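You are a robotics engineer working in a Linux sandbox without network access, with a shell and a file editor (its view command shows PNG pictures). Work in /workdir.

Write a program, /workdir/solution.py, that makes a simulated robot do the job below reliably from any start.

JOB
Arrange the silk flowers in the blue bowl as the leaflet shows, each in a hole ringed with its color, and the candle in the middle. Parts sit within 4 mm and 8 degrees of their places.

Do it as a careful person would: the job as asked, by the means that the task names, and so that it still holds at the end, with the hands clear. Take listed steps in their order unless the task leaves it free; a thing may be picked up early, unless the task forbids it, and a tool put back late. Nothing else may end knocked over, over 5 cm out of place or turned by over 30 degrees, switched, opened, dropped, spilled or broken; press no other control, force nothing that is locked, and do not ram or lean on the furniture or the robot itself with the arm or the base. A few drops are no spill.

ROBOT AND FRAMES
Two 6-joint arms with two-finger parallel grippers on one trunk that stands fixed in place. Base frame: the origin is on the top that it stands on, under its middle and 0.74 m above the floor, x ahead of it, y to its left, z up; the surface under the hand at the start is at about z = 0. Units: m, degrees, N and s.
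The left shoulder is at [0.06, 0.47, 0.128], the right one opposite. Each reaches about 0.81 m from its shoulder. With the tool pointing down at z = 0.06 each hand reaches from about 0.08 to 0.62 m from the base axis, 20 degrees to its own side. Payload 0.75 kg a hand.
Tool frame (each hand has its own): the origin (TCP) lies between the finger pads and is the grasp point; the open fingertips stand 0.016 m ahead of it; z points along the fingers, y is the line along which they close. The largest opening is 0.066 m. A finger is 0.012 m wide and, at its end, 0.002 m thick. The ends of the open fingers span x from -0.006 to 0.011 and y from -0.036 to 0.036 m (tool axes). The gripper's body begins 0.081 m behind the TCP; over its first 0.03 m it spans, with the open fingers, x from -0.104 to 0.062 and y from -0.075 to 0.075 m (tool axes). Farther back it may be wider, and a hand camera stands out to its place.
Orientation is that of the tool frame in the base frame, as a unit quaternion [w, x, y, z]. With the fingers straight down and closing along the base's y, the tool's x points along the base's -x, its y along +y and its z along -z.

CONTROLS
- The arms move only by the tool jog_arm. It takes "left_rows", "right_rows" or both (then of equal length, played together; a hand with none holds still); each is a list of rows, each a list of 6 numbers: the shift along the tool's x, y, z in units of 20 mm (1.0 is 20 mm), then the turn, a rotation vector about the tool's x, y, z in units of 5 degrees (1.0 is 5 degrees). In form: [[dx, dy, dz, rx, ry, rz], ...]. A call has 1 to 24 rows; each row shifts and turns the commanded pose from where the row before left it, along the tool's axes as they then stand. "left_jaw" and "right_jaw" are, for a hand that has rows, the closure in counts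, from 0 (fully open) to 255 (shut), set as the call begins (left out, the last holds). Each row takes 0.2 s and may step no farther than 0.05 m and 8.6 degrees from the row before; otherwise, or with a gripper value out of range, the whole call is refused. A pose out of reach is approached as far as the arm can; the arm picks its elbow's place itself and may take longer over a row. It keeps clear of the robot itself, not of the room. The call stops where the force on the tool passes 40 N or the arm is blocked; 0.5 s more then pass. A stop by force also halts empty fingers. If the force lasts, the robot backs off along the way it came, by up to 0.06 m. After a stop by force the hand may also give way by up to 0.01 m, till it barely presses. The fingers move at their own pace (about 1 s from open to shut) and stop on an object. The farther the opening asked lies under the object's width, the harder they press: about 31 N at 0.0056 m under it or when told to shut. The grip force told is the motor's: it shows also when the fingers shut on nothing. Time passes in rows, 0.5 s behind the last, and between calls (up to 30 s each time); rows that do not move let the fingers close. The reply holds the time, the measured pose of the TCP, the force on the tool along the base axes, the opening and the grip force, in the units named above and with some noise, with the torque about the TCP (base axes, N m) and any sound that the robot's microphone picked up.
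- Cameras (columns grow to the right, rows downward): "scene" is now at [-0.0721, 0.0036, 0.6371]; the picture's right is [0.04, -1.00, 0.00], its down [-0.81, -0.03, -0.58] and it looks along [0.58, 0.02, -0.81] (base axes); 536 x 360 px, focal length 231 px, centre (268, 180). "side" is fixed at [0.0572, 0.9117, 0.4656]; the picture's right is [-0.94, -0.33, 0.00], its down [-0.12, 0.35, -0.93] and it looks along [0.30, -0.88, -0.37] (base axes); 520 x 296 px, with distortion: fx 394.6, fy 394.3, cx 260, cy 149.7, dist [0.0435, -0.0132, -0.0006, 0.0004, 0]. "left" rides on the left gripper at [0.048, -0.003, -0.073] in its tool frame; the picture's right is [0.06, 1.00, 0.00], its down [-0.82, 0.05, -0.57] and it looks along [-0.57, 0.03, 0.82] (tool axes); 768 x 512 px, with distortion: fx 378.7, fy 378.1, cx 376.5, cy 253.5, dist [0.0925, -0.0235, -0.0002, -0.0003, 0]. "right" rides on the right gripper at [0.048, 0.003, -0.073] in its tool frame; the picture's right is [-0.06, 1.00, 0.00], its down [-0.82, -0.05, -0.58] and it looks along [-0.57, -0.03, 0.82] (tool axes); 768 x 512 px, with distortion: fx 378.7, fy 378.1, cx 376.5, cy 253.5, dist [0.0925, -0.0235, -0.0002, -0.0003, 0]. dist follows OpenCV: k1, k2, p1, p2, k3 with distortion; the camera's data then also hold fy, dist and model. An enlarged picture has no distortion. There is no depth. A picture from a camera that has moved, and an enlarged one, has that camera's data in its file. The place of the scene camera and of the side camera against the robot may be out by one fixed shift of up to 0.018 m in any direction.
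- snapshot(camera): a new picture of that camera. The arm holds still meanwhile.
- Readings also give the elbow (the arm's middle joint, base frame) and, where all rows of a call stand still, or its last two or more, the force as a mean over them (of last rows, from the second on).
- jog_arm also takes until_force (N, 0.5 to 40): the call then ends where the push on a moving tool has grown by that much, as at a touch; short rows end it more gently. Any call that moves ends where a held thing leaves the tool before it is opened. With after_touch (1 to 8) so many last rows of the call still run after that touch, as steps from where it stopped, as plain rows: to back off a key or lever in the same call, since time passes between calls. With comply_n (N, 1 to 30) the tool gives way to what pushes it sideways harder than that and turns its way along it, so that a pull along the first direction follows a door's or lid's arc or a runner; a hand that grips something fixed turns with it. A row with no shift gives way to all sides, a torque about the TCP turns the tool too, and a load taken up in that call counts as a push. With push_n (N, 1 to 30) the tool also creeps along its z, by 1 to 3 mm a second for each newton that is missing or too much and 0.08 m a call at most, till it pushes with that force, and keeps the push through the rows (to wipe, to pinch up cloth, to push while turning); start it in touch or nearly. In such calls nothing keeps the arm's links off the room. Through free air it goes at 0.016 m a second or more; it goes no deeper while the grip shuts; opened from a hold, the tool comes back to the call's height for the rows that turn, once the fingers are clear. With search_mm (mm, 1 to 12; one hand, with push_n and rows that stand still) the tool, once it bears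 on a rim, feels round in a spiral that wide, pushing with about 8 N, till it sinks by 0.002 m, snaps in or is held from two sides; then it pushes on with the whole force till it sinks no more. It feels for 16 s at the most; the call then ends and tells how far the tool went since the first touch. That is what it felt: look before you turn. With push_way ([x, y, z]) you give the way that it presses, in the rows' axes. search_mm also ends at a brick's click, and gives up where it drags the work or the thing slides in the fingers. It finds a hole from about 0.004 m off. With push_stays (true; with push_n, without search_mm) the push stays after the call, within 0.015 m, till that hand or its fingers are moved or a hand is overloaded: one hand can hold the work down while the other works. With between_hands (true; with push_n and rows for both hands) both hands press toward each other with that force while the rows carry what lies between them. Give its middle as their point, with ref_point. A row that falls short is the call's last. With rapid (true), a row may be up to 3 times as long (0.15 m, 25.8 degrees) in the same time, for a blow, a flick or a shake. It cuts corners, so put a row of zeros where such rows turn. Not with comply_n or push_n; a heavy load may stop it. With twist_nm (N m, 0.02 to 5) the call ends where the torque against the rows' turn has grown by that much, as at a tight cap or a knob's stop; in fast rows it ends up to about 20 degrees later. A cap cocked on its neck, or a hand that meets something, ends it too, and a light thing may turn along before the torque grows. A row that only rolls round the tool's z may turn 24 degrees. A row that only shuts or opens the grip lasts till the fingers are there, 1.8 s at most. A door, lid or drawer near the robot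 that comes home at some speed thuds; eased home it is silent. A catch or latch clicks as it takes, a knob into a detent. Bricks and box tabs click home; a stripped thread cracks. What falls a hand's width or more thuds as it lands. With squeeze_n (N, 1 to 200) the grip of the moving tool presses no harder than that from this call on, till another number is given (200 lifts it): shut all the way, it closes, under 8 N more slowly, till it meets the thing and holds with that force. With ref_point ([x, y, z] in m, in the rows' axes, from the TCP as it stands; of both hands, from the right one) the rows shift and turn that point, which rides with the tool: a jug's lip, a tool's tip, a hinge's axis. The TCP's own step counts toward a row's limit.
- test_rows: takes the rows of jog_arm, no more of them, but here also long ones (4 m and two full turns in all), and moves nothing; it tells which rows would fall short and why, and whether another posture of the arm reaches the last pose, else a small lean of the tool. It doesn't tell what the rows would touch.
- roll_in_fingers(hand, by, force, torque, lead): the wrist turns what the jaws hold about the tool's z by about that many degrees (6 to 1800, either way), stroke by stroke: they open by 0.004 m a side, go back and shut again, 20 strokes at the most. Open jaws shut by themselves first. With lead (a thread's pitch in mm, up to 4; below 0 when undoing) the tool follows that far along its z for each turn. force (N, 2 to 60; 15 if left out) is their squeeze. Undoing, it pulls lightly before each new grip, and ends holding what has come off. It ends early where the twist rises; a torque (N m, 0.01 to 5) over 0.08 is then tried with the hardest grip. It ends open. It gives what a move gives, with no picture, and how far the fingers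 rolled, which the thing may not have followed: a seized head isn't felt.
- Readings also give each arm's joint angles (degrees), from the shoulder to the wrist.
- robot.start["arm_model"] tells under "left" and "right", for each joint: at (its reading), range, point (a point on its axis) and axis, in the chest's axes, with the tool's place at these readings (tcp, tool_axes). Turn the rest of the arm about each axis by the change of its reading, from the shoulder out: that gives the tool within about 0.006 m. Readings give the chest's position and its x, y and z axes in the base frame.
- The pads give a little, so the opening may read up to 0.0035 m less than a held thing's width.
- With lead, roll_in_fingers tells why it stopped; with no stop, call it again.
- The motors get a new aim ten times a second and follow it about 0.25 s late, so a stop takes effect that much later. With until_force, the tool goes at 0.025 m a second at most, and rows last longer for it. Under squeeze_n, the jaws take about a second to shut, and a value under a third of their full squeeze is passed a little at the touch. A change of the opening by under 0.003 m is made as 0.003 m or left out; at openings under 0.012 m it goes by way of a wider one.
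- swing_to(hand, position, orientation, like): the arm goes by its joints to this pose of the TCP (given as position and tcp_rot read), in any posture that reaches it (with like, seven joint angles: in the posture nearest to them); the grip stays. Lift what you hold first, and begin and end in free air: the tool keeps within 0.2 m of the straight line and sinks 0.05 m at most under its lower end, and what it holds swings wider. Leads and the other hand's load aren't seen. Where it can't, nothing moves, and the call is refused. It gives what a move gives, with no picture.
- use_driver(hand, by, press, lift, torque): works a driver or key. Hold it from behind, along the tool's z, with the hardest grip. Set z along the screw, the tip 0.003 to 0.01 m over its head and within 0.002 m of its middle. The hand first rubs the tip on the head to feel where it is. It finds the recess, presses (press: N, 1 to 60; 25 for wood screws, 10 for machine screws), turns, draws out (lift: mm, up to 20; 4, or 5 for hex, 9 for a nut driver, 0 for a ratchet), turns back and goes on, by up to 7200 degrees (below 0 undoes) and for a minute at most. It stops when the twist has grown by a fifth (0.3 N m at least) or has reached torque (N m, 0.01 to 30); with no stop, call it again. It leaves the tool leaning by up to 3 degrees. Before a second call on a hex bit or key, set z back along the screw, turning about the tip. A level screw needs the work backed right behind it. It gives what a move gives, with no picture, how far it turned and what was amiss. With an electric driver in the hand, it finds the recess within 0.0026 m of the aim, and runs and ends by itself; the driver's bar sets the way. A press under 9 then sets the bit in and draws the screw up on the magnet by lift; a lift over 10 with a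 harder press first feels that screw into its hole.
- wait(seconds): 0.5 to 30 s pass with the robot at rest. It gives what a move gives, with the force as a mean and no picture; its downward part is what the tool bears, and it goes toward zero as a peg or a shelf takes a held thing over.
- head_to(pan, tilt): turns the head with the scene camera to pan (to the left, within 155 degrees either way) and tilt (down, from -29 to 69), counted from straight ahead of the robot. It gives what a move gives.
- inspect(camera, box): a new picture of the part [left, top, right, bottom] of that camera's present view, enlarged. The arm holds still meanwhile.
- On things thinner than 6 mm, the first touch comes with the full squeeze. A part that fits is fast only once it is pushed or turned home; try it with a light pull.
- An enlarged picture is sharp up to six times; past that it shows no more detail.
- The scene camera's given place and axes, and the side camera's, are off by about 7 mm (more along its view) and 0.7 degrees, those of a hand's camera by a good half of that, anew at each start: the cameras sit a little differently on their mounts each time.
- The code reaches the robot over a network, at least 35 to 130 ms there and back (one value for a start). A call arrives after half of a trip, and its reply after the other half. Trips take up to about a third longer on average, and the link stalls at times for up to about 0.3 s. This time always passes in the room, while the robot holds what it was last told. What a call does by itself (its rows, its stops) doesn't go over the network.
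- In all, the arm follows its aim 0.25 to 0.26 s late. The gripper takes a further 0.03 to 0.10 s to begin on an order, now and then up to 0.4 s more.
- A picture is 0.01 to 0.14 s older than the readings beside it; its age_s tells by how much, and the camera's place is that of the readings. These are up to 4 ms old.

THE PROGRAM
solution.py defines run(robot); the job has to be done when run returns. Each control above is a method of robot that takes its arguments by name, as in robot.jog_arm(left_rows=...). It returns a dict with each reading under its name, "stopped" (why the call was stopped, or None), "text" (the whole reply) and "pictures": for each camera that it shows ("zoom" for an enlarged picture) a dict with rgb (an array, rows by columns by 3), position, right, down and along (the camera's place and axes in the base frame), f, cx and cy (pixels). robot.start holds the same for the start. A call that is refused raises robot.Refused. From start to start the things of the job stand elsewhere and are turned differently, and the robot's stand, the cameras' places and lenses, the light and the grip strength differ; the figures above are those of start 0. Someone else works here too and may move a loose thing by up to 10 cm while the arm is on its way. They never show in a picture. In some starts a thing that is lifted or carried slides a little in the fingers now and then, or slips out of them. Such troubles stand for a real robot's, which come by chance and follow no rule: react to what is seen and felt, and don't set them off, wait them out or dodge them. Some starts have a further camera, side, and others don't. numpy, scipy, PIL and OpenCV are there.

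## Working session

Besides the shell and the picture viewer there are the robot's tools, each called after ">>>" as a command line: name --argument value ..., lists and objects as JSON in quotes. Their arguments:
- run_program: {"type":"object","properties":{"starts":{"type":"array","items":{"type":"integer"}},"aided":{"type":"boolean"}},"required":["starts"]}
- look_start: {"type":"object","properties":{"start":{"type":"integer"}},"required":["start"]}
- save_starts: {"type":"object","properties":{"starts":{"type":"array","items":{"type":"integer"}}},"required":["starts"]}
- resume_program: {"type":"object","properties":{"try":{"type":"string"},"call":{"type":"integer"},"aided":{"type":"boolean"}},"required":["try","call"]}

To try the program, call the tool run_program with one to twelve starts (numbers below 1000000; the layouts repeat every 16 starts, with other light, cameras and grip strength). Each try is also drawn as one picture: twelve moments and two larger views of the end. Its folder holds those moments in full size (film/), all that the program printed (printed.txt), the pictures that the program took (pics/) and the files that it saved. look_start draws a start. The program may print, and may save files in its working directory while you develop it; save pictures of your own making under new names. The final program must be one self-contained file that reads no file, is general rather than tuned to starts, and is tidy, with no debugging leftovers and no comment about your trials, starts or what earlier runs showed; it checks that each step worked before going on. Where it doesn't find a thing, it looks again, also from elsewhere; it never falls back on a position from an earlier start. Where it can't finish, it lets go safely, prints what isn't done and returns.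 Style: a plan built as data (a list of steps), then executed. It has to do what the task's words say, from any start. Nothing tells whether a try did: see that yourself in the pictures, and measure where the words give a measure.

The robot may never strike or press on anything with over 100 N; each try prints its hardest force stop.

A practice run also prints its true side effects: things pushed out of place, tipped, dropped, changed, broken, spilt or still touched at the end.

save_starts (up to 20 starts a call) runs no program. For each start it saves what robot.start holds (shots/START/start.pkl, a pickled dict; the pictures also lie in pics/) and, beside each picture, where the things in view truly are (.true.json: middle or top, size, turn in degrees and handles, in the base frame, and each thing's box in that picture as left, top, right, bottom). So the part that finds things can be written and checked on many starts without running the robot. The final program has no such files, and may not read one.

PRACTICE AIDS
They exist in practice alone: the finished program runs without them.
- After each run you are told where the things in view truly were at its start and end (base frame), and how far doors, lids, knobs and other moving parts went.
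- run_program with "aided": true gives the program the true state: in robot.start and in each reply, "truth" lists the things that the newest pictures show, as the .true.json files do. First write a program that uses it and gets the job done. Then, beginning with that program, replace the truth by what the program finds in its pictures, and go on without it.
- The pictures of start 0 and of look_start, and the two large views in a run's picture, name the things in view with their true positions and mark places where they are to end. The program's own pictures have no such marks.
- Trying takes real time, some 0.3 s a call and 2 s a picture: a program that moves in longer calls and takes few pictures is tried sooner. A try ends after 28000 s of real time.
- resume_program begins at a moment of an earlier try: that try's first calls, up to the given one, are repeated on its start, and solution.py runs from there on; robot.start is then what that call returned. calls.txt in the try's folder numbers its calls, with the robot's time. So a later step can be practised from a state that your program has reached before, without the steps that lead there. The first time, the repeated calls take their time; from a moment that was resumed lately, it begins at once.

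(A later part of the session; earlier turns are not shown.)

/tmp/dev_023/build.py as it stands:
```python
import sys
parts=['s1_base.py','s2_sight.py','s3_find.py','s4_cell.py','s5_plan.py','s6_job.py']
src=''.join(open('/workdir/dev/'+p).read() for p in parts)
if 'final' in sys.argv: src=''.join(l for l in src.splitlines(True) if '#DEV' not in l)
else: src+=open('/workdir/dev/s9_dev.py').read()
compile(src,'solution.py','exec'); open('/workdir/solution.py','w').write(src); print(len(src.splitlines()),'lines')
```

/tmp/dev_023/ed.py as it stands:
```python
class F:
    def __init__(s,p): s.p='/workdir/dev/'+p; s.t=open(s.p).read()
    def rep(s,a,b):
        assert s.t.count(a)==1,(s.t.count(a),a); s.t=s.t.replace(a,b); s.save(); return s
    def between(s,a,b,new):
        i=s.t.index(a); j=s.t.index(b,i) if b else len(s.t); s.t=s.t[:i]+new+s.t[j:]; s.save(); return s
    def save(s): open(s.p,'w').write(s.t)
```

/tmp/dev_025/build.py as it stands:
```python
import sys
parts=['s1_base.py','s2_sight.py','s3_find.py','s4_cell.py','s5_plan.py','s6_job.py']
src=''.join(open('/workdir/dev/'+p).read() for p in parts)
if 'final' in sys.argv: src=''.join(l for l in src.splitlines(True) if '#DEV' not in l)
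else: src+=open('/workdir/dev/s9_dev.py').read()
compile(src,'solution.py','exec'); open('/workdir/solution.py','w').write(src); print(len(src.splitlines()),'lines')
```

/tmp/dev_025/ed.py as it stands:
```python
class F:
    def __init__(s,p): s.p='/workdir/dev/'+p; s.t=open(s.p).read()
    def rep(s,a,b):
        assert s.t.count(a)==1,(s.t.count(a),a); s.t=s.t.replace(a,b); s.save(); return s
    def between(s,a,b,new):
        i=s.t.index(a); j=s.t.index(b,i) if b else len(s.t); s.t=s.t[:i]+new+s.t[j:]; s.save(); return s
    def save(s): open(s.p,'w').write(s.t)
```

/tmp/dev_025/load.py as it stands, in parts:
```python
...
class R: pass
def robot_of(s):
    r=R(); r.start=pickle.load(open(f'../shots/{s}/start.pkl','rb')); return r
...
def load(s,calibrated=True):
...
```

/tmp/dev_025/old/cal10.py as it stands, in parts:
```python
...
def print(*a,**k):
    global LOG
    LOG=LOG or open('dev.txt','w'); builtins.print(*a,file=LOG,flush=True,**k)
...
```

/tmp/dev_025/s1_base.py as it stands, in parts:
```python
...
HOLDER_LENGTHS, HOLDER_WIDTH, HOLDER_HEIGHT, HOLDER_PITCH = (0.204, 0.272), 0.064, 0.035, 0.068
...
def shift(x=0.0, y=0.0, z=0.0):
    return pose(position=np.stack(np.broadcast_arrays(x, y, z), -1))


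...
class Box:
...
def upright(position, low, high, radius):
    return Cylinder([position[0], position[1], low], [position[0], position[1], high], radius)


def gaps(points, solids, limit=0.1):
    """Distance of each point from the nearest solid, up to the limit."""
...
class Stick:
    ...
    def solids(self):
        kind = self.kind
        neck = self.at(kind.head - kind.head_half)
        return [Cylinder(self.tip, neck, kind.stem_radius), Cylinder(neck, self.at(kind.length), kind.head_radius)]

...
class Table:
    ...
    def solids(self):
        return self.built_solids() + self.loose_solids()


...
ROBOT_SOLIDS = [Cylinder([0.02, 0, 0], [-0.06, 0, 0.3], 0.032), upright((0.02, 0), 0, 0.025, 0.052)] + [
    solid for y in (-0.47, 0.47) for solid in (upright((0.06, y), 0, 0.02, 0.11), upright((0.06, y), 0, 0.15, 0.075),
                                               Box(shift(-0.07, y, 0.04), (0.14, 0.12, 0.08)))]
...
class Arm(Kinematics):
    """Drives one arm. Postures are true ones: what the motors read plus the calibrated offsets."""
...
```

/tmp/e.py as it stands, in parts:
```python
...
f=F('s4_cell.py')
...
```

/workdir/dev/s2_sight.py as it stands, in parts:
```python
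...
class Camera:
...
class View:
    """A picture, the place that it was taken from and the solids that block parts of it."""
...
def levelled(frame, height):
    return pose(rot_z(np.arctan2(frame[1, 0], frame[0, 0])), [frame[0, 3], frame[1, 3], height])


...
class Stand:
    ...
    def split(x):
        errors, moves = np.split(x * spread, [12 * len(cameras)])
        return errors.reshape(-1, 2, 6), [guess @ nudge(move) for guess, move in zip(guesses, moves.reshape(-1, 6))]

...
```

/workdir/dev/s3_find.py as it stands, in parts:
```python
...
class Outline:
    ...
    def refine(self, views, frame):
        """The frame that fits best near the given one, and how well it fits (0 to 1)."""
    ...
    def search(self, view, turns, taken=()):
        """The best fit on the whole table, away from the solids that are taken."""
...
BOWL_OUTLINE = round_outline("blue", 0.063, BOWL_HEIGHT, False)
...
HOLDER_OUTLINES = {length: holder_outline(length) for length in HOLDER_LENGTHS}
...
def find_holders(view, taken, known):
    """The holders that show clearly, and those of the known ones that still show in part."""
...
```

View /tmp/a.png

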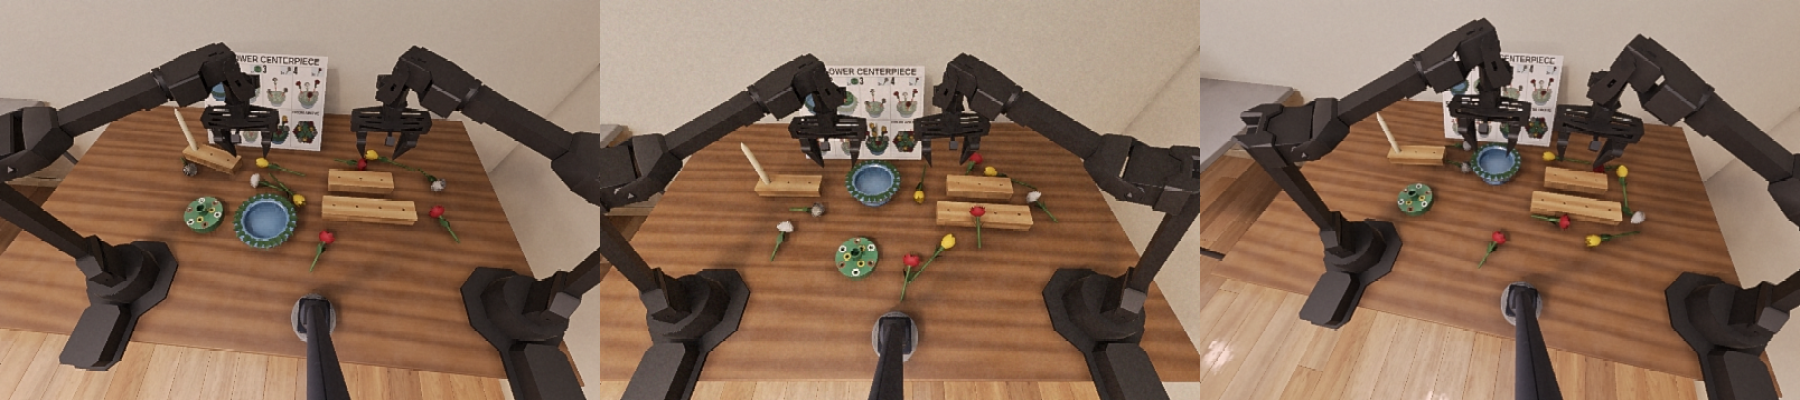

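```bash
cd /workdir/dev; python - <<'EOF'
import glob,re,collections
c=collections.Counter(); fits=[]
for p in sorted(glob.glob('../runs/0[23]*/dev.txt')):
    for l in open(p):
        if 'leaflet [' in l:
            n=l.count('array'); c[n]+=1; f=float(l.split('] ')[2].split()[0]); fits.append((round(f,2),p[8:-8],l.split('|')[0]))
            if n!=3: print(p[8:-8],l[:170].strip())
print(c,sorted(fits)[:12])
EOF
cat > thold.py <<'EOF'
exec(open('/workdir/dev/load.py').read())
import glob
def pic(p):
    j=json.load(open(p[:-4]+'.json')); j['rgb']=cv2.imread(p)[...,::-1].copy(); return j
res=[]
for d in sorted(glob.glob('../runs/02[2-6]_start*')+glob.glob('../runs/031_start*')):
    ps=sorted(glob.glob(d+'/pics/*_scene.png'))
    if len(ps)<2: continue
    r=R(); r.start={'pictures':{'scene':pic(ps[0])}}
    v=View(Camera(r,'scene'),pic(ps[1]),ROBOT_SOLIDS)
    bowl,bf=BOWL_OUTLINE.search(v,[0],ROBOT_SOLIDS)
    taken=ROBOT_SOLIDS+[upright(bowl[:3,3],0,0.07,0.08)]; hs=[]; F=[]
    for k in range(4):
        fits=[(*o.search(v,np.arange(0,180,7.5),taken+hs),l) for l,o in HOLDER_OUTLINES.items()]
        frame,fit,l=max(fits,key=lambda f:f[1]*f[2]**0.3); F.append(round(float(fit),2)); hs.append(Box(frame@shift(z=HOLDER_HEIGHT/2),(l,HOLDER_WIDTH,HOLDER_HEIGHT)))
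    res.append((d[8:],round(float(bf),2),F))
print(sorted(res,key=lambda r:min(r[2][:3]))[:6]); print(sorted(res,key=lambda r:-r[2][3])[:6]); print(sorted(res,key=lambda r:r[1])[:4])
EOF
timeout 550 python thold.py
```

```text
021_start63 [453|505|829s]   leaflet [0.4948 0.134 ] 0.9999999021872495 holders [array([ 0.2032, -0.1313]), array([ 0.3232, -0.1282])]
021_start63 [533|596|979s]   leaflet [0.4949 0.1336] 0.9006012158516126 holders [array([ 0.2033, -0.1312]), array([ 0.3229, -0.1287])]
021_start63 [567|638|1040s]   leaflet [0.4948 0.1336] 0.9009238023024339 holders [array([ 0.2033, -0.1312]), array([ 0.3232, -0.1295])]
023_start88 [19|26|17s]   leaflet [0.5513 0.2191] 0.9876124064127604 holders [array([ 0.2994, -0.1365])]
023_start88 [61|77|104s]   leaflet [0.5813 0.2092] 0.9794379014235276 holders [array([ 0.3197, -0.1497]), array([ 0.4262, -0.1304])]
023_start88 [127|151|202s]   leaflet [0.5813 0.2092] 0.9804429274338943 holders [array([ 0.3194, -0.1499]), array([ 0.4282, -0.1319])]
Counter({3: 235, 2: 5, 1: 1}) [(0.6, '031_start128', '[743'), (0.64, '023_start94', '[617'), (0.65, '023_start85', '[751'), (0.66, '024_start102', '[9'), (0.67, '023_start80', '[1003'), (0.68, '021_start45', '[553'), (0.68, '021_start45', '[639'), (0.68, '021_start59', '[468'), (0.68, '021_start59', '[518'), (0.7, '021_start53', '[598'), (0.72, '022_start77', '[9'), (0.72, '023_start93', '[131')]
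[('023_start88', 0.84, [0.97, 0.86, 0.73, 0.02]), ('024_start105', 0.8, [1.0, 0.8, 0.87, -0.01]), ('024_start106', 0.71, [0.9, 0.9, 0.81, 0.12]), ('024_start103', 0.84, [1.0, 0.82, 0.83, 0.07]), ('023_start81', 0.88, [1.0, 0.96, 0.83, 0.08]), ('024_start100', 0.86, [1.0, 0.91, 0.83, 0.09])]
[('023_start82', 0.8, [0.98, 0.96, 0.88, 0.26]), ('022_start78', 0.82, [1.0, 1.0, 0.94, 0.25]), ('025_start112', 0.74, [0.99, 0.98, 0.93, 0.2]), ('031_start130', 0.81, [0.98, 0.98, 0.92, 0.19]), ('022_start73', 0.73, [1.0, 0.92, 0.9, 0.18]), ('025_start119', 0.78, [1.0, 0.98, 0.89, 0.18])]
[('031_start125', 0.69, [0.94, 0.96, 0.84, 0.16]), ('024_start106', 0.71, [0.9, 0.9, 0.81, 0.12]), ('022_start73', 0.73, [1.0, 0.92, 0.9, 0.18]), ('025_start112', 0.74, [0.99, 0.98, 0.93, 0.2])]
```

```bash
cd /workdir/dev; cat > /tmp/e.py <<'EOF'
from ed import F
f=F('s3_find.py')
f.between('def find_holders(','def fit_recess','''def find_holders(view, taken, known):
    """The holders that show clearly, then the known ones that still show in part, then any others that show faintly."""
    holders, faint = [], []
    while True:
        fits = [(*outline.search(view, np.arange(0, 180, 7.5), taken + holders + faint), length)
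                for length, outline in HOLDER_OUTLINES.items()]
        frame, fit, length = max(fits, key=lambda f: f[1] * f[2] ** 0.3)
        if fit < 0.45:
            break
        (holders if fit > 0.65 else faint).append(Box(frame @ shift(z=HOLDER_HEIGHT / 2), (length, HOLDER_WIDTH, HOLDER_HEIGHT)))
    known = [old for old in known if HOLDER_OUTLINES[2 * old.half[0]].refine([view], levelled(old.frame, 0))[1] > 0.3]
    for holder in known + faint:
        if gaps(holder.middle, holders) > 0.02:
            holders.append(holder)
    return holders


''')
EOF
PYTHONPATH=. python /tmp/e.py
cat > thold2.py <<'EOF'
exec(open('/workdir/dev/load.py').read())
import glob,collections
def pic(p):
    j=json.load(open(p[:-4]+'.json')); j['rgb']=cv2.imread(p)[...,::-1].copy(); return j
c=collections.Counter()
for d in sorted(glob.glob('../runs/02[1-6]_start*')+glob.glob('../runs/031_start*'))[int(sys.argv[1])::2]:
    ps=sorted(glob.glob(d+'/pics/*_scene.png'),key=lambda p:int(os.path.basename(p).split('_')[0]))
    if len(ps)<2: continue
    r=R(); r.start={'pictures':{'scene':pic(ps[0])}}
    for p in ps[-1:]:
        v=View(Camera(r,'scene'),pic(p),ROBOT_SOLIDS)
        hs=find_holders(v,ROBOT_SOLIDS,[]); c[len(hs)]+=1
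        if len(hs)!=3: print(p,[(h.middle[:2].round(2).tolist(),h.half[0]) for h in hs])
print(c)
EOF
(timeout 560 python thold2.py 0 & timeout 560 python thold2.py 1; wait)
```

```text
Counter({3: 34})
Counter({3: 34})
```

```bash
cd /workdir/dev; (python tstarts.py 1000 1050 & python tstarts.py 1050 1100; wait) 2>&1 | tail -8; python - <<'EOF'
import pickle,numpy as np
o={**pickle.load(open('/tmp/ts1000.pkl','rb')),**pickle.load(open('/tmp/ts1050.pkl','rb'))}
print('holders',[(s,v['holders']) for s,v in o.items() if v['holders'][0]!=3 or max(v['holders'][1])>35])
EOF
```

```text
holders [(1009, (4, [11, 12, 19])), (1012, (4, [17, 17, 21])), (1021, (4, [13, 16, 16])), (1027, (3, [16, 15, 40])), (1031, (4, [8, 6, 10])), (1034, (4, [14, 13, 9])), (1044, (4, [27, 33, 28])), (1047, (3, [31, 36, 22])), (1049, (4, [6, 4, 13])), (1054, (4, [15, 13, 12])), (1055, (4, [10, 16, 13])), (1072, (4, [7, 5, 16])), (1073, (4, [27, 18, 23])), (1076, (4, [18, 17, 25])), (1086, (4, [14, 19, 18])), (1095, (4, [16, 19, 33]))]
```

```bash
cd /workdir/dev; python - <<'EOF'
exec(open('/workdir/dev/load.py').read())
np.set_printoptions(precision=2)
for s in (1009,1012,1021,1031,1034,1044,1049,1054,1055,1072,1073,1076,1086,1095):
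    r=robot_of(s); arms=[Arm(r,n) for n in ('left','right')]
    v=View(Camera(r,'scene'),r.start['pictures']['scene'],ROBOT_SOLIDS+[x for a in arms for x in a.solids(a.q,0.066)])
    h=find_holders(v,ROBOT_SOLIDS,[])[-1]
    print(s,h.middle,HOLDER_OUTLINES[2*h.half[0]].refine([v],levelled(h.frame,0))[1].round(2),end=' | ')
EOF
```

```text
1009 [ 0.45 -0.15  0.02] 0.46 | 1012 [0.5  0.31 0.02] 0.48 | 1021 [ 0.3  -0.41  0.02] 0.48 | 1031 [ 0.53 -0.17  0.02] 0.47 | 1034 [ 0.5  -0.25  0.02] 0.46 | 1044 [ 0.36 -0.25  0.02] 0.81 | 1049 [ 0.49 -0.26  0.02] 0.45 | 1054 [0.29 0.38 0.02] 0.97 | 1055 [0.32 0.44 0.02] 0.9 | 1072 [ 0.5  -0.09  0.02] 0.49 | 1073 [ 0.48 -0.15  0.02] 0.49 | 1076 [0.48 0.33 0.02] 0.46 | 1086 [0.24 0.51 0.02] 0.52 | 1095 [ 0.51 -0.2   0.02] 0.53 | 
```

```bash
cd /workdir/dev; sed -i 's/if fit < 0.45:/if fit < 0.55:/' s3_find.py; (python tstarts.py 1000 1050 & python tstarts.py 1050 1100; wait) 2>&1 | tail -8; python - <<'EOF'
import pickle,numpy as np
o={**pickle.load(open('/tmp/ts1000.pkl','rb')),**pickle.load(open('/tmp/ts1050.pkl','rb'))}
print('holders',[(s,v['holders']) for s,v in o.items() if v['holders'][0]!=3 or max(v['holders'][1])>35])
EOF
python build.py
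```

```text
holders [(1027, (3, [16, 15, 40])), (1047, (3, [31, 36, 22]))]
2236 lines
```

```bash
cd /workdir/dev; python - <<'EOF'
import glob,re,collections,numpy as np
np.set_printoptions(precision=2,suppress=True,linewidth=200)
D=collections.defaultdict(list)
for p in sorted(glob.glob('../runs/02[2-6]*/dev.txt')+glob.glob('../runs/031*/dev.txt')):
    for l in open(p):
        m=re.search(r'(held|close|survey) (\w+) mid .* fit \[([^\]]*)\] score (-?\d+)',l)
        if m: D[m.group(1),m.group(2)].append([*map(float,m.group(3).split()),float(m.group(4))])
for k,v in sorted(D.items()):
    v=np.array(v); print(k,len(v),*[np.percentile(v[:,i],[0,2,10,50]) for i in range(4)])
c=collections.Counter()
for p in sorted(glob.glob('../runs/02[2-6]*/printed.txt')+glob.glob('../runs/031*/printed.txt')):
    for l in set(open(p)):
        if ': ' in l and not l.startswith('Not done'): c[re.sub(r'white chrysanthemum|red rose|yellow tulip|left|right|row \d+','X',l.split(': ',1)[1].strip())[:110]]+=1
for k,n in c.most_common(): print(n,k)
EOF
```

```text
('close', 'candl') 52 [0.36 0.41 0.47 0.74] [0. 0. 0. 0.] [0.21 0.24 0.49 0.76] [16. 19. 20. 27.]
('close', 'chrys') 158 [-0.35  0.36  0.9   0.99] [0.   0.   0.76 0.99] [0.25 0.5  0.63 0.84] [ 5.   17.14 44.7  53.  ]
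('close', 'rose') 177 [-0.41  0.42  0.88  0.99] [0.   0.   0.5  0.99] [0.3  0.6  0.95 1.  ] [10.  20.  39.6 56. ]
('close', 'tulip') 168 [0.39 0.68 0.89 0.99] [-0.54  0.    0.39  0.98] [0.21 0.34 0.87 0.96] [ 6.   22.68 43.7  52.  ]
('held', 'candl') 57 [0.72 0.79 0.83 0.96] [0.   0.   0.62 0.96] [0. 0. 0. 0.] [16.   18.36 23.   28.  ]
('held', 'chrys') 144 [-0.52  0.92  0.96  0.99] [0.16 0.88 0.97 1.  ] [-0.21  0.    0.    0.51] [-15.   17.   28.3  35. ]
('held', 'rose') 141 [0.48 0.92 0.96 0.99] [0.2  0.64 0.96 1.  ] [0.   0.   0.32 1.  ] [19.  30.4 33.  38. ]
('held', 'tulip') 139 [0.72 0.88 0.9  0.96] [0.   0.17 0.86 0.99] [0.   0.   0.32 0.97] [23.   27.52 31.   35.  ]
('survey', 'candl') 180 [0.34 0.49 0.59 0.84] [0. 0. 0. 0.] [0.45 0.54 0.88 0.97] [18. 18. 19. 22.]
('survey', 'chrys') 409 [0.1  0.51 0.76 0.9 ] [-0.54  0.    0.53  0.82] [0.3  0.48 0.72 0.93] [16.   24.16 32.8  51.  ]
('survey', 'rose') 485 [-0.39  0.27  0.68  0.9 ] [-0.17  0.    0.34  0.82] [0.54 0.86 0.93 1.  ] [18. 28. 31. 55.]
('survey', 'tulip') 518 [-0.54  0.42  0.64  0.87] [-0.54 -0.17  0.03  0.77] [0.47 0.59 0.82 0.96] [14.  27.  31.  51.5]
12 something keeps the fingers from the X
11 the fingers did not close on the X
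7 no loose X is in sight
5 the X arm was stopped on its way (stopped in X (X hand): the held thing X the tool; the commanded pose is now 
4 no loose candle is in sight
3 the X can't go into a hole as it is held
3 the frog did not stay in sight at one place
2 no hand can get at a X
2 the X is not where it was seen
2 the frog does not come to rest in the bowl
2 the frog is not where it should be
1 the X arm was stopped on its way (stopped in X (X hand): the force on the tool passed its limit at 42 N (the r
1 there is no place to lay the candle down
1 the X hand does not get to where it should
1 the X has been moved
1 the X is not to be seen in the hand
1 the X arm was stopped on its way (stopped in X (X hand): the force on the tool passed its limit at 49 N (the r
1 the candle is not where it was seen
1 the bowl and the frog are not both to be seen
```

>>> run_program --starts '[131,136,137,138,139,140,141,142,143,144,145,146]'

```text
start 131: the program ran to its end; ended at 1237 s after 673 calls; force stops 0; side effects: none; picture: runs/037_start131/film.png
truly, at the start (base frame, m): footed bowl middle [0.244, 0.087, 0.036], turned 112.0 degrees; flower frog middle [0.238, 0.28, 0.027], turned -79.0 degrees; white silk chrysanthemum middle [0.294, -0.368, 0.016], turned -8.0 degrees; red silk rose middle [0.13, -0.06, 0.013], turned -88.0 degrees; white silk chrysanthemum middle [0.198, 0.373, 0.016], turned 76.0 degrees; red silk rose middle [0.188, -0.327, 0.013], turned 89.0 degrees; white silk chrysanthemum middle [0.438, 0.275, 0.016], turned 40.0 degrees; red silk rose middle [0.157, -0.159, 0.013], turned 7.0 degrees; yellow silk tulip middle [0.457, 0.194, 0.011], turned 146.0 degrees; yellow silk tulip middle [0.352, -0.348, 0.011], turned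 21.0 degrees; yellow silk tulip middle [0.462, -0.241, 0.011], turned -173.0 degrees; taper candle middle [0.371, 0.5, 0.102], turned -88.0 degrees; stem holder middle [0.26, -0.18, 0.018], turned -90.0 degrees; stem holder middle [0.37, -0.18, 0.018], turned -90.0 degrees; centerpiece leaflet middle [0.624, 0.142, 0.133], turned -88.0 degrees; stem holder middle [0.373, 0.432, 0.018], turned -88.0 degrees
truly, at the end (base frame, m): footed bowl middle [0.244, 0.087, 0.036], turned 112.0 degrees; flower frog middle [0.245, 0.086, 0.074], turned -92.0 degrees; white silk chrysanthemum middle [0.243, 0.026, 0.105], turned 86.0 degrees; red silk rose middle [0.246, 0.146, 0.106], turned 180.0 degrees; white silk chrysanthemum middle [0.298, 0.115, 0.105], turned -169.0 degrees; red silk rose middle [0.193, 0.057, 0.106], turned -21.0 degrees; white silk chrysanthemum middle [0.194, 0.119, 0.105], turned 16.0 degrees; red silk rose middle [0.295, 0.055, 0.106], turned 131.0 degrees; yellow silk tulip middle [0.269, 0.121, 0.138], turned -4.0 degrees; yellow silk tulip middle [0.202, 0.085, 0.138], turned 89.0 degrees; yellow silk tulip middle [0.265, 0.048, 0.138], turned -139.0 degrees; taper candle middle [0.244, 0.086, 0.172], turned 76.0 degrees; stem holder middle [0.372, 0.432, 0.018], turned -87.0 degrees
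put the frog into the bowl: the left arm was stopped on its way (stopped in row 8 (left hand): the held thing left the tool; the commanded pose is now the measured one)
The centerpiece is done.

start 136: the program ran to its end; ended at 1037 s after 563 calls; force stops 0; side effects: none; picture: runs/037_start136/film.png
truly, at the start (base frame, m): footed bowl middle [0.227, 0.144, 0.036], turned -101.0 degrees; flower frog middle [0.257, 0.34, 0.027], turned -97.0 degrees; white silk chrysanthemum middle [0.457, -0.363, 0.016], turned 107.0 degrees; red silk rose middle [0.509, -0.102, 0.013], turned -32.0 degrees; white silk chrysanthemum middle [0.449, 0.466, 0.016], turned -137.0 degrees; red silk rose middle [0.167, -0.01, 0.013], turned -102.0 degrees; white silk chrysanthemum middle [0.385, 0.17, 0.016], turned 80.0 degrees; red silk rose middle [0.28, -0.372, 0.014], turned 123.0 degrees; yellow silk tulip middle [0.462, 0.135, 0.011], turned 168.0 degrees; yellow silk tulip middle [0.525, -0.245, 0.011], turned 162.0 degrees; yellow silk tulip middle [0.38, 0.111, 0.011], turned -44.0 degrees; taper candle middle [0.509, 0.446, 0.102], turned -108.0 degrees; stem holder middle [0.311, -0.147, 0.018], turned -90.0 degrees; stem holder middle [0.42, -0.13, 0.018], turned -90.0 degrees; stem holder middle [0.488, 0.381, 0.018], turned -108.0 degrees; centerpiece leaflet middle [0.666, 0.213, 0.133], turned -91.0 degrees
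truly, at the end (base frame, m): footed bowl middle [0.227, 0.144, 0.036], turned -101.0 degrees; flower frog middle [0.227, 0.143, 0.074], turned -119.0 degrees; white silk chrysanthemum middle [0.197, 0.09, 0.105], turned 12.0 degrees; red silk rose middle [0.165, 0.142, 0.105], turned 158.0 degrees; white silk chrysanthemum middle [0.196, 0.195, 0.105], turned -43.0 degrees; red silk rose middle [0.255, 0.195, 0.106], turned -161.0 degrees; white silk chrysanthemum middle [0.288, 0.144, 0.105], turned -131.0 degrees; red silk rose middle [0.257, 0.09, 0.105], turned -136.0 degrees; yellow silk tulip middle [0.19, 0.164, 0.138], turned 67.0 degrees; yellow silk tulip middle [0.228, 0.1, 0.138], turned -147.0 degrees; yellow silk tulip middle [0.262, 0.167, 0.138], turned 31.0 degrees; taper candle middle [0.227, 0.143, 0.172], turned 152.0 degrees
The centerpiece is done.

start 137: the program ran to its end; ended at 1270 s after 686 calls; force stops 0; side effects: none; picture: runs/037_start137/film.png
truly, at the start (base frame, m): footed bowl middle [0.375, 0.053, 0.036], turned -91.0 degrees; flower frog middle [0.197, 0.195, 0.027], turned -125.0 degrees; white silk chrysanthemum middle [0.144, -0.254, 0.016], turned -90.0 degrees; red silk rose middle [0.619, -0.313, 0.013], turned 158.0 degrees; white silk chrysanthemum middle [0.505, 0.037, 0.016], turned 95.0 degrees; red silk rose middle [0.193, -0.009, 0.013], turned -77.0 degrees; white silk chrysanthemum middle [0.333, 0.346, 0.016], turned 79.0 degrees; red silk rose middle [0.212, -0.366, 0.013], turned 119.0 degrees; yellow silk tulip middle [0.526, 0.14, 0.011], turned 12.0 degrees; yellow silk tulip middle [0.267, 0.041, 0.011], turned 10.0 degrees; yellow silk tulip middle [0.502, -0.296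, 0.011], turned 11.0 degrees; taper candle middle [0.436, 0.445, 0.102], turned -90.0 degrees; stem holder middle [0.31, -0.23, 0.018], turned -90.0 degrees; stem holder middle [0.42, -0.23, 0.018], turned -90.0 degrees; stem holder middle [0.437, 0.377, 0.018], turned -90.0 degrees; centerpiece leaflet middle [0.683, 0.022, 0.133], turned -91.0 degrees
truly, at the end (base frame, m): footed bowl middle [0.375, 0.053, 0.036], turned -91.0 degrees; flower frog middle [0.376, 0.052, 0.074], turned -30.0 degrees; white silk chrysanthemum middle [0.428, 0.022, 0.105], turned -2.0 degrees; red silk rose middle [0.324, 0.083, 0.105], turned 62.0 degrees; white silk chrysanthemum middle [0.324, 0.022, 0.105], turned -159.0 degrees; red silk rose middle [0.376, -0.008, 0.106], turned 42.0 degrees; white silk chrysanthemum middle [0.376, 0.112, 0.105], turned -73.0 degrees; red silk rose middle [0.427, 0.084, 0.106], turned 134.0 degrees; yellow silk tulip middle [0.354, 0.09, 0.138], turned 16.0 degrees; yellow silk tulip middle [0.418, 0.052, 0.138], turned 105.0 degrees; yellow silk tulip middle [0.354, 0.014, 0.138], turned -167.0 degrees; taper candle middle [0.376, 0.052, 0.172], turned 164.0 degrees
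set white chrysanthemum 3: the fingers did not close on the white chrysanthemum
The centerpiece is done.

start 138: the program ran to its end; ended at 1050 s after 590 calls; force stops 0; side effects: none; picture: runs/037_start138/film.png
truly, at the start (base frame, m): footed bowl middle [0.423, 0.072, 0.036], turned 13.0 degrees; flower frog middle [0.19, 0.105, 0.027], turned 63.0 degrees; white silk chrysanthemum middle [0.355, -0.45, 0.016], turned 36.0 degrees; red silk rose middle [0.522, -0.256, 0.013], turned -114.0 degrees; white silk chrysanthemum middle [0.241, 0.329, 0.016], turned -12.0 degrees; red silk rose middle [0.137, -0.027, 0.013], turned 62.0 degrees; white silk chrysanthemum middle [0.348, 0.279, 0.016], turned -101.0 degrees; red silk rose middle [0.277, -0.232, 0.032], turned 71.0 degrees; yellow silk tulip middle [0.188, -0.096, 0.011], turned 45.0 degrees; yellow silk tulip middle [0.466, -0.085, 0.011], turned -101.0 degrees; yellow silk tulip middle [0.474, -0.383, 0.011], turned 156.0 degrees; taper candle middle [0.443, 0.417, 0.102], turned -91.0 degrees; stem holder middle [0.324, -0.258, 0.018], turned -94.0 degrees; stem holder middle [0.434, -0.265, 0.018], turned -94.0 degrees; stem holder middle [0.442, 0.349, 0.018], turned -91.0 degrees; centerpiece leaflet middle [0.677, 0.121, 0.133], turned -91.0 degrees
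truly, at the end (base frame, m): footed bowl middle [0.423, 0.072, 0.036], turned 13.0 degrees; flower frog middle [0.422, 0.072, 0.074], turned 120.0 degrees; white silk chrysanthemum middle [0.392, 0.019, 0.105], turned 77.0 degrees; red silk rose middle [0.454, 0.021, 0.106], turned 44.0 degrees; white silk chrysanthemum middle [0.39, 0.123, 0.105], turned 32.0 degrees; red silk rose middle [0.453, 0.123, 0.106], turned -56.0 degrees; white silk chrysanthemum middle [0.482, 0.072, 0.105], turned -97.0 degrees; red silk rose middle [0.362, 0.073, 0.106], turned 49.0 degrees; yellow silk tulip middle [0.422, 0.029, 0.138], turned -170.0 degrees; yellow silk tulip middle [0.459, 0.094, 0.138], turned -13.0 degrees; yellow silk tulip middle [0.385, 0.092, 0.138], turned 121.0 degrees; taper candle middle [0.422, 0.071, 0.172], turned 150.0 degrees
The centerpiece is done.

start 139: the program ran to its end; ended at 1009 s after 556 calls; force stops 0; side effects: none; picture: runs/037_start139/film.png
truly, at the start (base frame, m): footed bowl middle [0.402, 0.07, 0.036], turned 89.0 degrees; flower frog middle [0.158, 0.235, 0.027], turned 157.0 degrees; white silk chrysanthemum middle [0.166, -0.145, 0.016], turned 71.0 degrees; red silk rose middle [0.248, 0.033, 0.013], turned 155.0 degrees; white silk chrysanthemum middle [0.25, 0.592, 0.016], turned -11.0 degrees; red silk rose middle [0.267, -0.359, 0.013], turned -97.0 degrees; white silk chrysanthemum middle [0.47, 0.37, 0.016], turned -98.0 degrees; red silk rose middle [0.461, -0.255, 0.013], turned -140.0 degrees; yellow silk tulip middle [0.206, -0.345, 0.011], turned -179.0 degrees; yellow silk tulip middle [0.348, -0.357, 0.011], turned 81.0 degrees; yellow silk tulip middle [0.465, -0.146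, 0.011], turned 48.0 degrees; taper candle middle [0.326, 0.523, 0.102], turned -80.0 degrees; stem holder middle [0.377, -0.2, 0.018], turned -89.0 degrees; stem holder middle [0.267, -0.202, 0.018], turned -89.0 degrees; centerpiece leaflet middle [0.62, 0.085, 0.133], turned -89.0 degrees; stem holder middle [0.338, 0.456, 0.018], turned -80.0 degrees
truly, at the end (base frame, m): footed bowl middle [0.402, 0.07, 0.036], turned 89.0 degrees; flower frog middle [0.402, 0.069, 0.074], turned -134.0 degrees; white silk chrysanthemum middle [0.461, 0.054, 0.105], turned -63.0 degrees; red silk rose middle [0.443, 0.112, 0.106], turned -151.0 degrees; white silk chrysanthemum middle [0.361, 0.026, 0.105], turned -99.0 degrees; red silk rose middle [0.42, 0.012, 0.106], turned 37.0 degrees; white silk chrysanthemum middle [0.385, 0.126, 0.105], turned -73.0 degrees; red silk rose middle [0.345, 0.082, 0.106], turned -42.0 degrees; yellow silk tulip middle [0.372, 0.098, 0.138], turned 129.0 degrees; yellow silk tulip middle [0.392, 0.027, 0.138], turned -180.0 degrees; yellow silk tulip middle [0.443, 0.081, 0.138], turned 152.0 degrees; taper candle middle [0.402, 0.069, 0.172], turned -150.0 degrees; stem holder middle [0.338, 0.456, 0.018], turned -80.0 degrees
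The centerpiece is done.

start 140: the program ran to its end; ended at 1182 s after 649 calls; force stops 0; side effects: none; picture: runs/037_start140/film.png
truly, at the start (base frame, m): footed bowl middle [0.244, -0.073, 0.036], turned -161.0 degrees; flower frog middle [0.168, 0.201, 0.027], turned 118.0 degrees; white silk chrysanthemum middle [0.467, -0.165, 0.016], turned -143.0 degrees; red silk rose middle [0.292, -0.559, 0.013], turned 82.0 degrees; white silk chrysanthemum middle [0.461, 0.224, 0.016], turned 94.0 degrees; red silk rose middle [0.072, -0.296, 0.013], turned 1.0 degrees; white silk chrysanthemum middle [0.365, 0.09, 0.016], turned -108.0 degrees; red silk rose middle [0.461, -0.265, 0.013], turned -132.0 degrees; yellow silk tulip middle [0.432, -0.447, 0.011], turned -37.0 degrees; yellow silk tulip middle [0.389, -0.095, 0.011], turned -73.0 degrees; yellow silk tulip middle [0.669, -0.519, 0.011], turned -153.0 degrees; taper candle middle [0.38, 0.318, 0.102], turned -90.0 degrees; stem holder middle [0.37, -0.33, 0.018], turned -90.0 degrees; stem holder middle [0.26, -0.33, 0.018], turned -90.0 degrees; stem holder middle [0.38, 0.25, 0.018], turned -90.0 degrees
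truly, at the end (base frame, m): footed bowl middle [0.244, -0.073, 0.036], turned -161.0 degrees; flower frog middle [0.245, -0.072, 0.074], turned 158.0 degrees; white silk chrysanthemum middle [0.292, -0.035, 0.105], turned -10.0 degrees; red silk rose middle [0.199, -0.111, 0.106], turned -43.0 degrees; white silk chrysanthemum middle [0.189, -0.05, 0.105], turned -153.0 degrees; red silk rose middle [0.301, -0.093, 0.106], turned 82.0 degrees; white silk chrysanthemum middle [0.254, -0.132, 0.105], turned -98.0 degrees; red silk rose middle [0.237, -0.012, 0.105], turned -5.0 degrees; yellow silk tulip middle [0.258, -0.032, 0.138], turned 32.0 degrees; yellow silk tulip middle [0.271, -0.106, 0.138], turned 156.0 degrees; yellow silk tulip middle [0.203, -0.08, 0.138], turned 122.0 degrees; taper candle middle [0.245, -0.073, 0.172], turned 152.0 degrees; stem holder middle [0.26, -0.33, 0.018], turned -90.0 degrees; stem holder middle [0.37, -0.33, 0.018], turned -90.0 degrees
set yellow tulip 1: the right arm was stopped on its way (stopped in row 10 (right hand): the held thing left the tool; the commanded pose is now the measured one)
The centerpiece is done.

start 141: the program ran to its end; ended at 1111 s after 621 calls; force stops 0; side effects: none; picture: runs/037_start141/film.png
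truly, at the start (base frame, m): footed bowl middle [0.362, 0.079, 0.036], turned 2.0 degrees; flower frog middle [0.241, 0.252, 0.027], turned 94.0 degrees; white silk chrysanthemum middle [0.501, -0.203, 0.016], turned -131.0 degrees; red silk rose middle [0.219, 0.06, 0.013], turned 154.0 degrees; white silk chrysanthemum middle [0.372, 0.558, 0.016], turned 5.0 degrees; red silk rose middle [0.289, -0.182, 0.067], turned 63.0 degrees; white silk chrysanthemum middle [0.251, 0.41, 0.016], turned 88.0 degrees; red silk rose middle [0.124, -0.188, 0.013], turned -14.0 degrees; yellow silk tulip middle [0.388, -0.043, 0.011], turned -40.0 degrees; yellow silk tulip middle [0.351, -0.4, 0.011], turned 131.0 degrees; yellow silk tulip middle [0.415, -0.423, 0.016], turned -117.0 degrees; taper candle middle [0.364, 0.412, 0.102], turned -76.0 degrees; stem holder middle [0.38, 0.346, 0.018], turned -76.0 degrees; stem holder middle [0.4, -0.211, 0.018], turned -87.0 degrees; stem holder middle [0.291, -0.217, 0.018], turned -87.0 degrees; centerpiece leaflet middle [0.585, 0.086, 0.133], turned -93.0 degrees
truly, at the end (base frame, m): footed bowl middle [0.362, 0.079, 0.036], turned 2.0 degrees; flower frog middle [0.363, 0.079, 0.074], turned -135.0 degrees; white silk chrysanthemum middle [0.421, 0.063, 0.105], turned 88.0 degrees; red silk rose middle [0.404, 0.121, 0.106], turned -174.0 degrees; white silk chrysanthemum middle [0.32, 0.036, 0.105], turned -127.0 degrees; red silk rose middle [0.305, 0.095, 0.105], turned 63.0 degrees; white silk chrysanthemum middle [0.347, 0.137, 0.105], turned 29.0 degrees; red silk rose middle [0.379, 0.021, 0.106], turned 57.0 degrees; yellow silk tulip middle [0.404, 0.089, 0.138], turned -75.0 degrees; yellow silk tulip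 middle [0.352, 0.036, 0.138], turned 151.0 degrees; yellow silk tulip middle [0.333, 0.109, 0.138], turned -31.0 degrees; taper candle middle [0.363, 0.079, 0.172], turned -115.0 degrees; stem holder middle [0.379, 0.345, 0.018], turned -75.0 degrees
put the frog into the bowl: the frog is not where it should be
The centerpiece is done.

start 142: the program ran to its end; ended at 1159 s after 635 calls; force stops 0; side effects: none; picture: runs/037_start142/film.png
truly, at the start (base frame, m): footed bowl middle [0.367, 0.103, 0.036], turned -80.0 degrees; flower frog middle [0.08, 0.205, 0.027], turned 6.0 degrees; white silk chrysanthemum middle [0.183, -0.19, 0.016], turned -167.0 degrees; red silk rose middle [0.383, -0.335, 0.029], turned 158.0 degrees; white silk chrysanthemum middle [0.291, 0.522, 0.016], turned -14.0 degrees; red silk rose middle [0.514, -0.169, 0.013], turned -50.0 degrees; white silk chrysanthemum middle [0.404, 0.292, 0.016], turned 80.0 degrees; red silk rose middle [0.19, 0.069, 0.013], turned -55.0 degrees; yellow silk tulip middle [0.388, -0.046, 0.011], turned 88.0 degrees; yellow silk tulip middle [0.257, -0.364, 0.011], turned 108.0 degrees; yellow silk tulip middle [0.185, -0.073, 0.011], turned 178.0 degrees; taper candle middle [0.272, 0.447, 0.102], turned -67.0 degrees; stem holder middle [0.26, -0.18, 0.018], turned -90.0 degrees; stem holder middle [0.37, -0.18, 0.018], turned -90.0 degrees; centerpiece leaflet middle [0.63, 0.161, 0.133], turned -92.0 degrees; stem holder middle [0.299, 0.384, 0.018], turned -67.0 degrees
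truly, at the end (base frame, m): footed bowl middle [0.367, 0.103, 0.036], turned -80.0 degrees; flower frog middle [0.367, 0.104, 0.074], turned 106.0 degrees; white silk chrysanthemum middle [0.325, 0.06, 0.105], turned -57.0 degrees; red silk rose middle [0.309, 0.119, 0.106], turned 3.0 degrees; white silk chrysanthemum middle [0.425, 0.09, 0.105], turned -80.0 degrees; red silk rose middle [0.386, 0.047, 0.106], turned 14.0 degrees; white silk chrysanthemum middle [0.351, 0.162, 0.105], turned -78.0 degrees; red silk rose middle [0.406, 0.147, 0.106], turned -172.0 degrees; yellow silk tulip middle [0.335, 0.133, 0.138], turned 90.0 degrees; yellow silk tulip middle [0.357, 0.062, 0.138], turned -170.0 degrees; yellow silk tulip middle [0.408, 0.117, 0.138], turned -28.0 degrees; taper candle middle [0.366, 0.103, 0.172], turned -72.0 degrees; stem holder middle [0.298, 0.384, 0.018], turned -67.0 degrees
set red rose 2: the right arm was stopped on its way (stopped in row 11 (right hand): the held thing left the tool; the commanded pose is now the measured one)
The centerpiece is done.

start 143: the program ran to its end; ended at 1118 s after 621 calls; force stops 0; side effects: none; picture: runs/037_start143/film.png
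truly, at the start (base frame, m): footed bowl middle [0.238, 0.202, 0.036], turned 5.0 degrees; flower frog middle [0.058, 0.249, 0.027], turned -23.0 degrees; white silk chrysanthemum middle [0.107, -0.103, 0.016], turned 90.0 degrees; red silk rose middle [0.409, 0.194, 0.013], turned 51.0 degrees; white silk chrysanthemum middle [0.228, 0.503, 0.016], turned 117.0 degrees; red silk rose middle [0.385, 0.009, 0.013], turned 14.0 degrees; white silk chrysanthemum middle [0.392, 0.5, 0.016], turned 90.0 degrees; red silk rose middle [0.334, 0.109, 0.014], turned -71.0 degrees; yellow silk tulip middle [0.44, -0.109, 0.011], turned 21.0 degrees; yellow silk tulip middle [0.439, -0.27, 0.011], turned 83.0 degrees; yellow silk tulip middle [0.37, -0.214, 0.011], turned 2.0 degrees; taper candle middle [0.326, 0.504, 0.102], turned -89.0 degrees; stem holder middle [0.327, 0.436, 0.018], turned -89.0 degrees; stem holder middle [0.32, -0.13, 0.018], turned -90.0 degrees; stem holder middle [0.199, -0.132, 0.018], turned -97.0 degrees
truly, at the end (base frame, m): footed bowl middle [0.238, 0.202, 0.036], turned 5.0 degrees; flower frog middle [0.238, 0.201, 0.074], turned -1.0 degrees; white silk chrysanthemum middle [0.298, 0.199, 0.105], turned 90.0 degrees; red silk rose middle [0.269, 0.252, 0.106], turned 180.0 degrees; white silk chrysanthemum middle [0.207, 0.149, 0.105], turned -153.0 degrees; red silk rose middle [0.179, 0.2, 0.106], turned -49.0 degrees; white silk chrysanthemum middle [0.209, 0.254, 0.105], turned -12.0 degrees; red silk rose middle [0.268, 0.147, 0.105], turned -100.0 degrees; yellow silk tulip middle [0.238, 0.158, 0.138], turned 146.0 degrees; yellow silk tulip middle [0.201, 0.221, 0.138], turned 161.0 degrees; yellow silk tulip middle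 [0.273, 0.224, 0.138], turned 93.0 degrees; taper candle middle [0.238, 0.201, 0.172], turned 73.0 degrees; stem holder middle [0.326, 0.436, 0.018], turned -89.0 degrees
set the candle: the candle is not where it was seen
The centerpiece is done.

start 144: the program ran to its end; ended at 2911 s after 1538 calls; force stops 0; side effects: none; picture: runs/037_start144/film.png
truly, at the start (base frame, m): footed bowl middle [0.421, 0.144, 0.036], turned -83.0 degrees; flower frog middle [0.254, 0.382, 0.027], turned -116.0 degrees; white silk chrysanthemum middle [0.331, -0.287, 0.016], turned -130.0 degrees; red silk rose middle [0.256, -0.058, 0.013], turned -177.0 degrees; white silk chrysanthemum middle [0.519, 0.317, 0.016], turned -89.0 degrees; red silk rose middle [0.125, 0.104, 0.013], turned -104.0 degrees; white silk chrysanthemum middle [0.424, 0.289, 0.016], turned -112.0 degrees; red silk rose middle [0.504, -0.25, 0.013], turned 39.0 degrees; yellow silk tulip middle [0.521, -0.104, 0.011], turned -178.0 degrees; yellow silk tulip middle [0.418, -0.296, 0.011], turned 93.0 degrees; yellow silk tulip middle [0.234, -0.248, 0.011], turned -156.0 degrees; taper candle middle [0.434, 0.517, 0.102], turned -83.0 degrees; stem holder middle [0.31, -0.13, 0.018], turned -90.0 degrees; stem holder middle [0.42, -0.13, 0.018], turned -90.0 degrees; centerpiece leaflet middle [0.673, 0.18, 0.133], turned -87.0 degrees; stem holder middle [0.442, 0.45, 0.018], turned -83.0 degrees
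truly, at the end (base frame, m): footed bowl middle [0.422, 0.145, 0.036], turned -82.0 degrees; flower frog middle [0.422, 0.145, 0.074], turned 1.0 degrees; white silk chrysanthemum middle [0.393, 0.092, 0.105], turned 85.0 degrees; red silk rose middle [0.108, -0.15, 0.014], turned -39.0 degrees; white silk chrysanthemum middle [0.483, 0.145, 0.105], turned -47.0 degrees; red silk rose middle [0.363, 0.142, 0.106], turned -47.0 degrees; white silk chrysanthemum middle [0.391, 0.196, 0.105], turned 44.0 degrees; red silk rose middle [0.148, 0.245, 0.013], turned -85.0 degrees; yellow silk tulip middle [0.521, -0.104, 0.011], turned -178.0 degrees; yellow silk tulip middle [0.418, -0.296, 0.011], turned 93.0 degrees; yellow silk tulip middle [0.234, -0.248, 0.011], turned -156.0 degrees; taper candle middle [0.434, 0.517, 0.102], turned -83.0 degrees; stem holder middle [0.442, 0.45, 0.018], turned -83.0 degrees
set red rose 2: the red rose is not to be seen in the hand
set red rose 2: the red rose is not where it was seen
set red rose 2: the red rose is not where it was seen
set red rose 2: the red rose can't go into a hole as it is held
set red rose 2: the red rose does not go into its hole
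set red rose 2: the red rose does not go into its hole
set red rose 2: the red rose does not go into its hole
set red rose 2: the red rose does not go into its hole
set red rose 2: the red rose does not go into its hole
set red rose 2: the red rose does not go into its hole
Not done: set red rose 2; set red rose 3; set yellow tulip 1; set yellow tulip 2; set yellow tulip 3; set the candle; check the centerpiece and take the hands away

start 145: the program ran to its end; ended at 1208 s after 665 calls; force stops 0; side effects: none; picture: runs/037_start145/film.png
truly, at the start (base frame, m): footed bowl middle [0.237, 0.162, 0.036], turned -18.0 degrees; flower frog middle [0.449, 0.133, 0.027], turned -56.0 degrees; white silk chrysanthemum middle [0.262, -0.283, 0.016], turned 180.0 degrees; red silk rose middle [0.114, -0.081, 0.013], turned -22.0 degrees; white silk chrysanthemum middle [0.326, 0.429, 0.016], turned 54.0 degrees; red silk rose middle [0.472, -0.041, 0.013], turned 45.0 degrees; white silk chrysanthemum middle [0.476, 0.279, 0.016], turned -108.0 degrees; red silk rose middle [0.51, -0.19, 0.013], turned -164.0 degrees; yellow silk tulip middle [0.158, 0.023, 0.011], turned -52.0 degrees; yellow silk tulip middle [0.14, -0.177, 0.011], turned -2.0 degrees; yellow silk tulip middle [0.294, -0.358, 0.01], turned -134.0 degrees; taper candle middle [0.418, 0.442, 0.102], turned -89.0 degrees; stem holder middle [0.232, -0.117, 0.018], turned -100.0 degrees; stem holder middle [0.418, 0.374, 0.018], turned -89.0 degrees; stem holder middle [0.407, -0.214, 0.018], turned -84.0 degrees; centerpiece leaflet middle [0.664, 0.026, 0.133], turned -91.0 degrees
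truly, at the end (base frame, m): footed bowl middle [0.234, 0.166, 0.036], turned -18.0 degrees; flower frog middle [0.235, 0.165, 0.074], turned 136.0 degrees; white silk chrysanthemum middle [0.293, 0.181, 0.105], turned 134.0 degrees; red silk rose middle [0.178, 0.147, 0.106], turned -60.0 degrees; white silk chrysanthemum middle [0.221, 0.106, 0.105], turned -121.0 degrees; red silk rose middle [0.248, 0.223, 0.106], turned -152.0 degrees; white silk chrysanthemum middle [0.191, 0.207, 0.105], turned -27.0 degrees; red silk rose middle [0.28, 0.125, 0.106], turned 60.0 degrees; yellow silk tulip middle [0.265, 0.197, 0.138], turned 0.0 degrees; yellow silk tulip middle [0.248, 0.124, 0.138], turned -167.0 degrees; yellow silk tulip middle [0.193, 0.175, 0.138], turned -1.0 degrees; taper candle middle [0.236, 0.165, 0.172], turned 53.0 degrees; stem holder middle [0.416, 0.374, 0.018], turned -88.0 degrees
put the frog into the bowl: the frog does not come to rest in the bowl
The centerpiece is done.

start 146: the program ran to its end; ended at 1311 s after 701 calls; force stops 0; side effects: none; picture: runs/037_start146/film.png
truly, at the start (base frame, m): footed bowl middle [0.348, 0.023, 0.036], turned -9.0 degrees; flower frog middle [0.269, 0.21, 0.027], turned -96.0 degrees; white silk chrysanthemum middle [0.217, -0.339, 0.016], turned -138.0 degrees; red silk rose middle [0.188, -0.124, 0.017], turned -156.0 degrees; white silk chrysanthemum middle [0.516, 0.356, 0.016], turned -97.0 degrees; red silk rose middle [0.303, -0.433, 0.013], turned 136.0 degrees; white silk chrysanthemum middle [0.305, 0.371, 0.016], turned -55.0 degrees; red silk rose middle [0.528, -0.397, 0.013], turned 101.0 degrees; yellow silk tulip middle [0.197, -0.076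, 0.011], turned 126.0 degrees; yellow silk tulip middle [0.601, -0.258, 0.01], turned -153.0 degrees; yellow silk tulip middle [0.574, -0.299, 0.011], turned 24.0 degrees; taper candle middle [0.432, 0.398, 0.102], turned -94.0 degrees; stem holder middle [0.29, -0.255, 0.018], turned -85.0 degrees; stem holder middle [0.42, -0.23, 0.018], turned -90.0 degrees; stem holder middle [0.428, 0.33, 0.018], turned -94.0 degrees; centerpiece leaflet middle [0.67, 0.074, 0.133], turned -93.0 degrees
truly, at the end (base frame, m): footed bowl middle [0.349, 0.023, 0.036], turned -10.0 degrees; flower frog middle [0.348, 0.022, 0.074], turned -122.0 degrees; white silk chrysanthemum middle [0.319, 0.076, 0.105], turned 15.0 degrees; red silk rose middle [0.379, 0.073, 0.106], turned -166.0 degrees; white silk chrysanthemum middle [0.408, 0.02, 0.105], turned -79.0 degrees; red silk rose middle [0.289, 0.025, 0.106], turned -9.0 degrees; white silk chrysanthemum middle [0.316, -0.029, 0.105], turned -125.0 degrees; red silk rose middle [0.376, -0.029, 0.106], turned 96.0 degrees; yellow silk tulip middle [0.346, -0.021, 0.138], turned -173.0 degrees; yellow silk tulip middle [0.312, 0.046, 0.138], turned -80.0 degrees; yellow silk tulip middle [0.385, 0.041, 0.138], turned 115.0 degrees; taper candle middle [0.348, 0.023, 0.172], turned 117.0 degrees
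The centerpiece is done.
```

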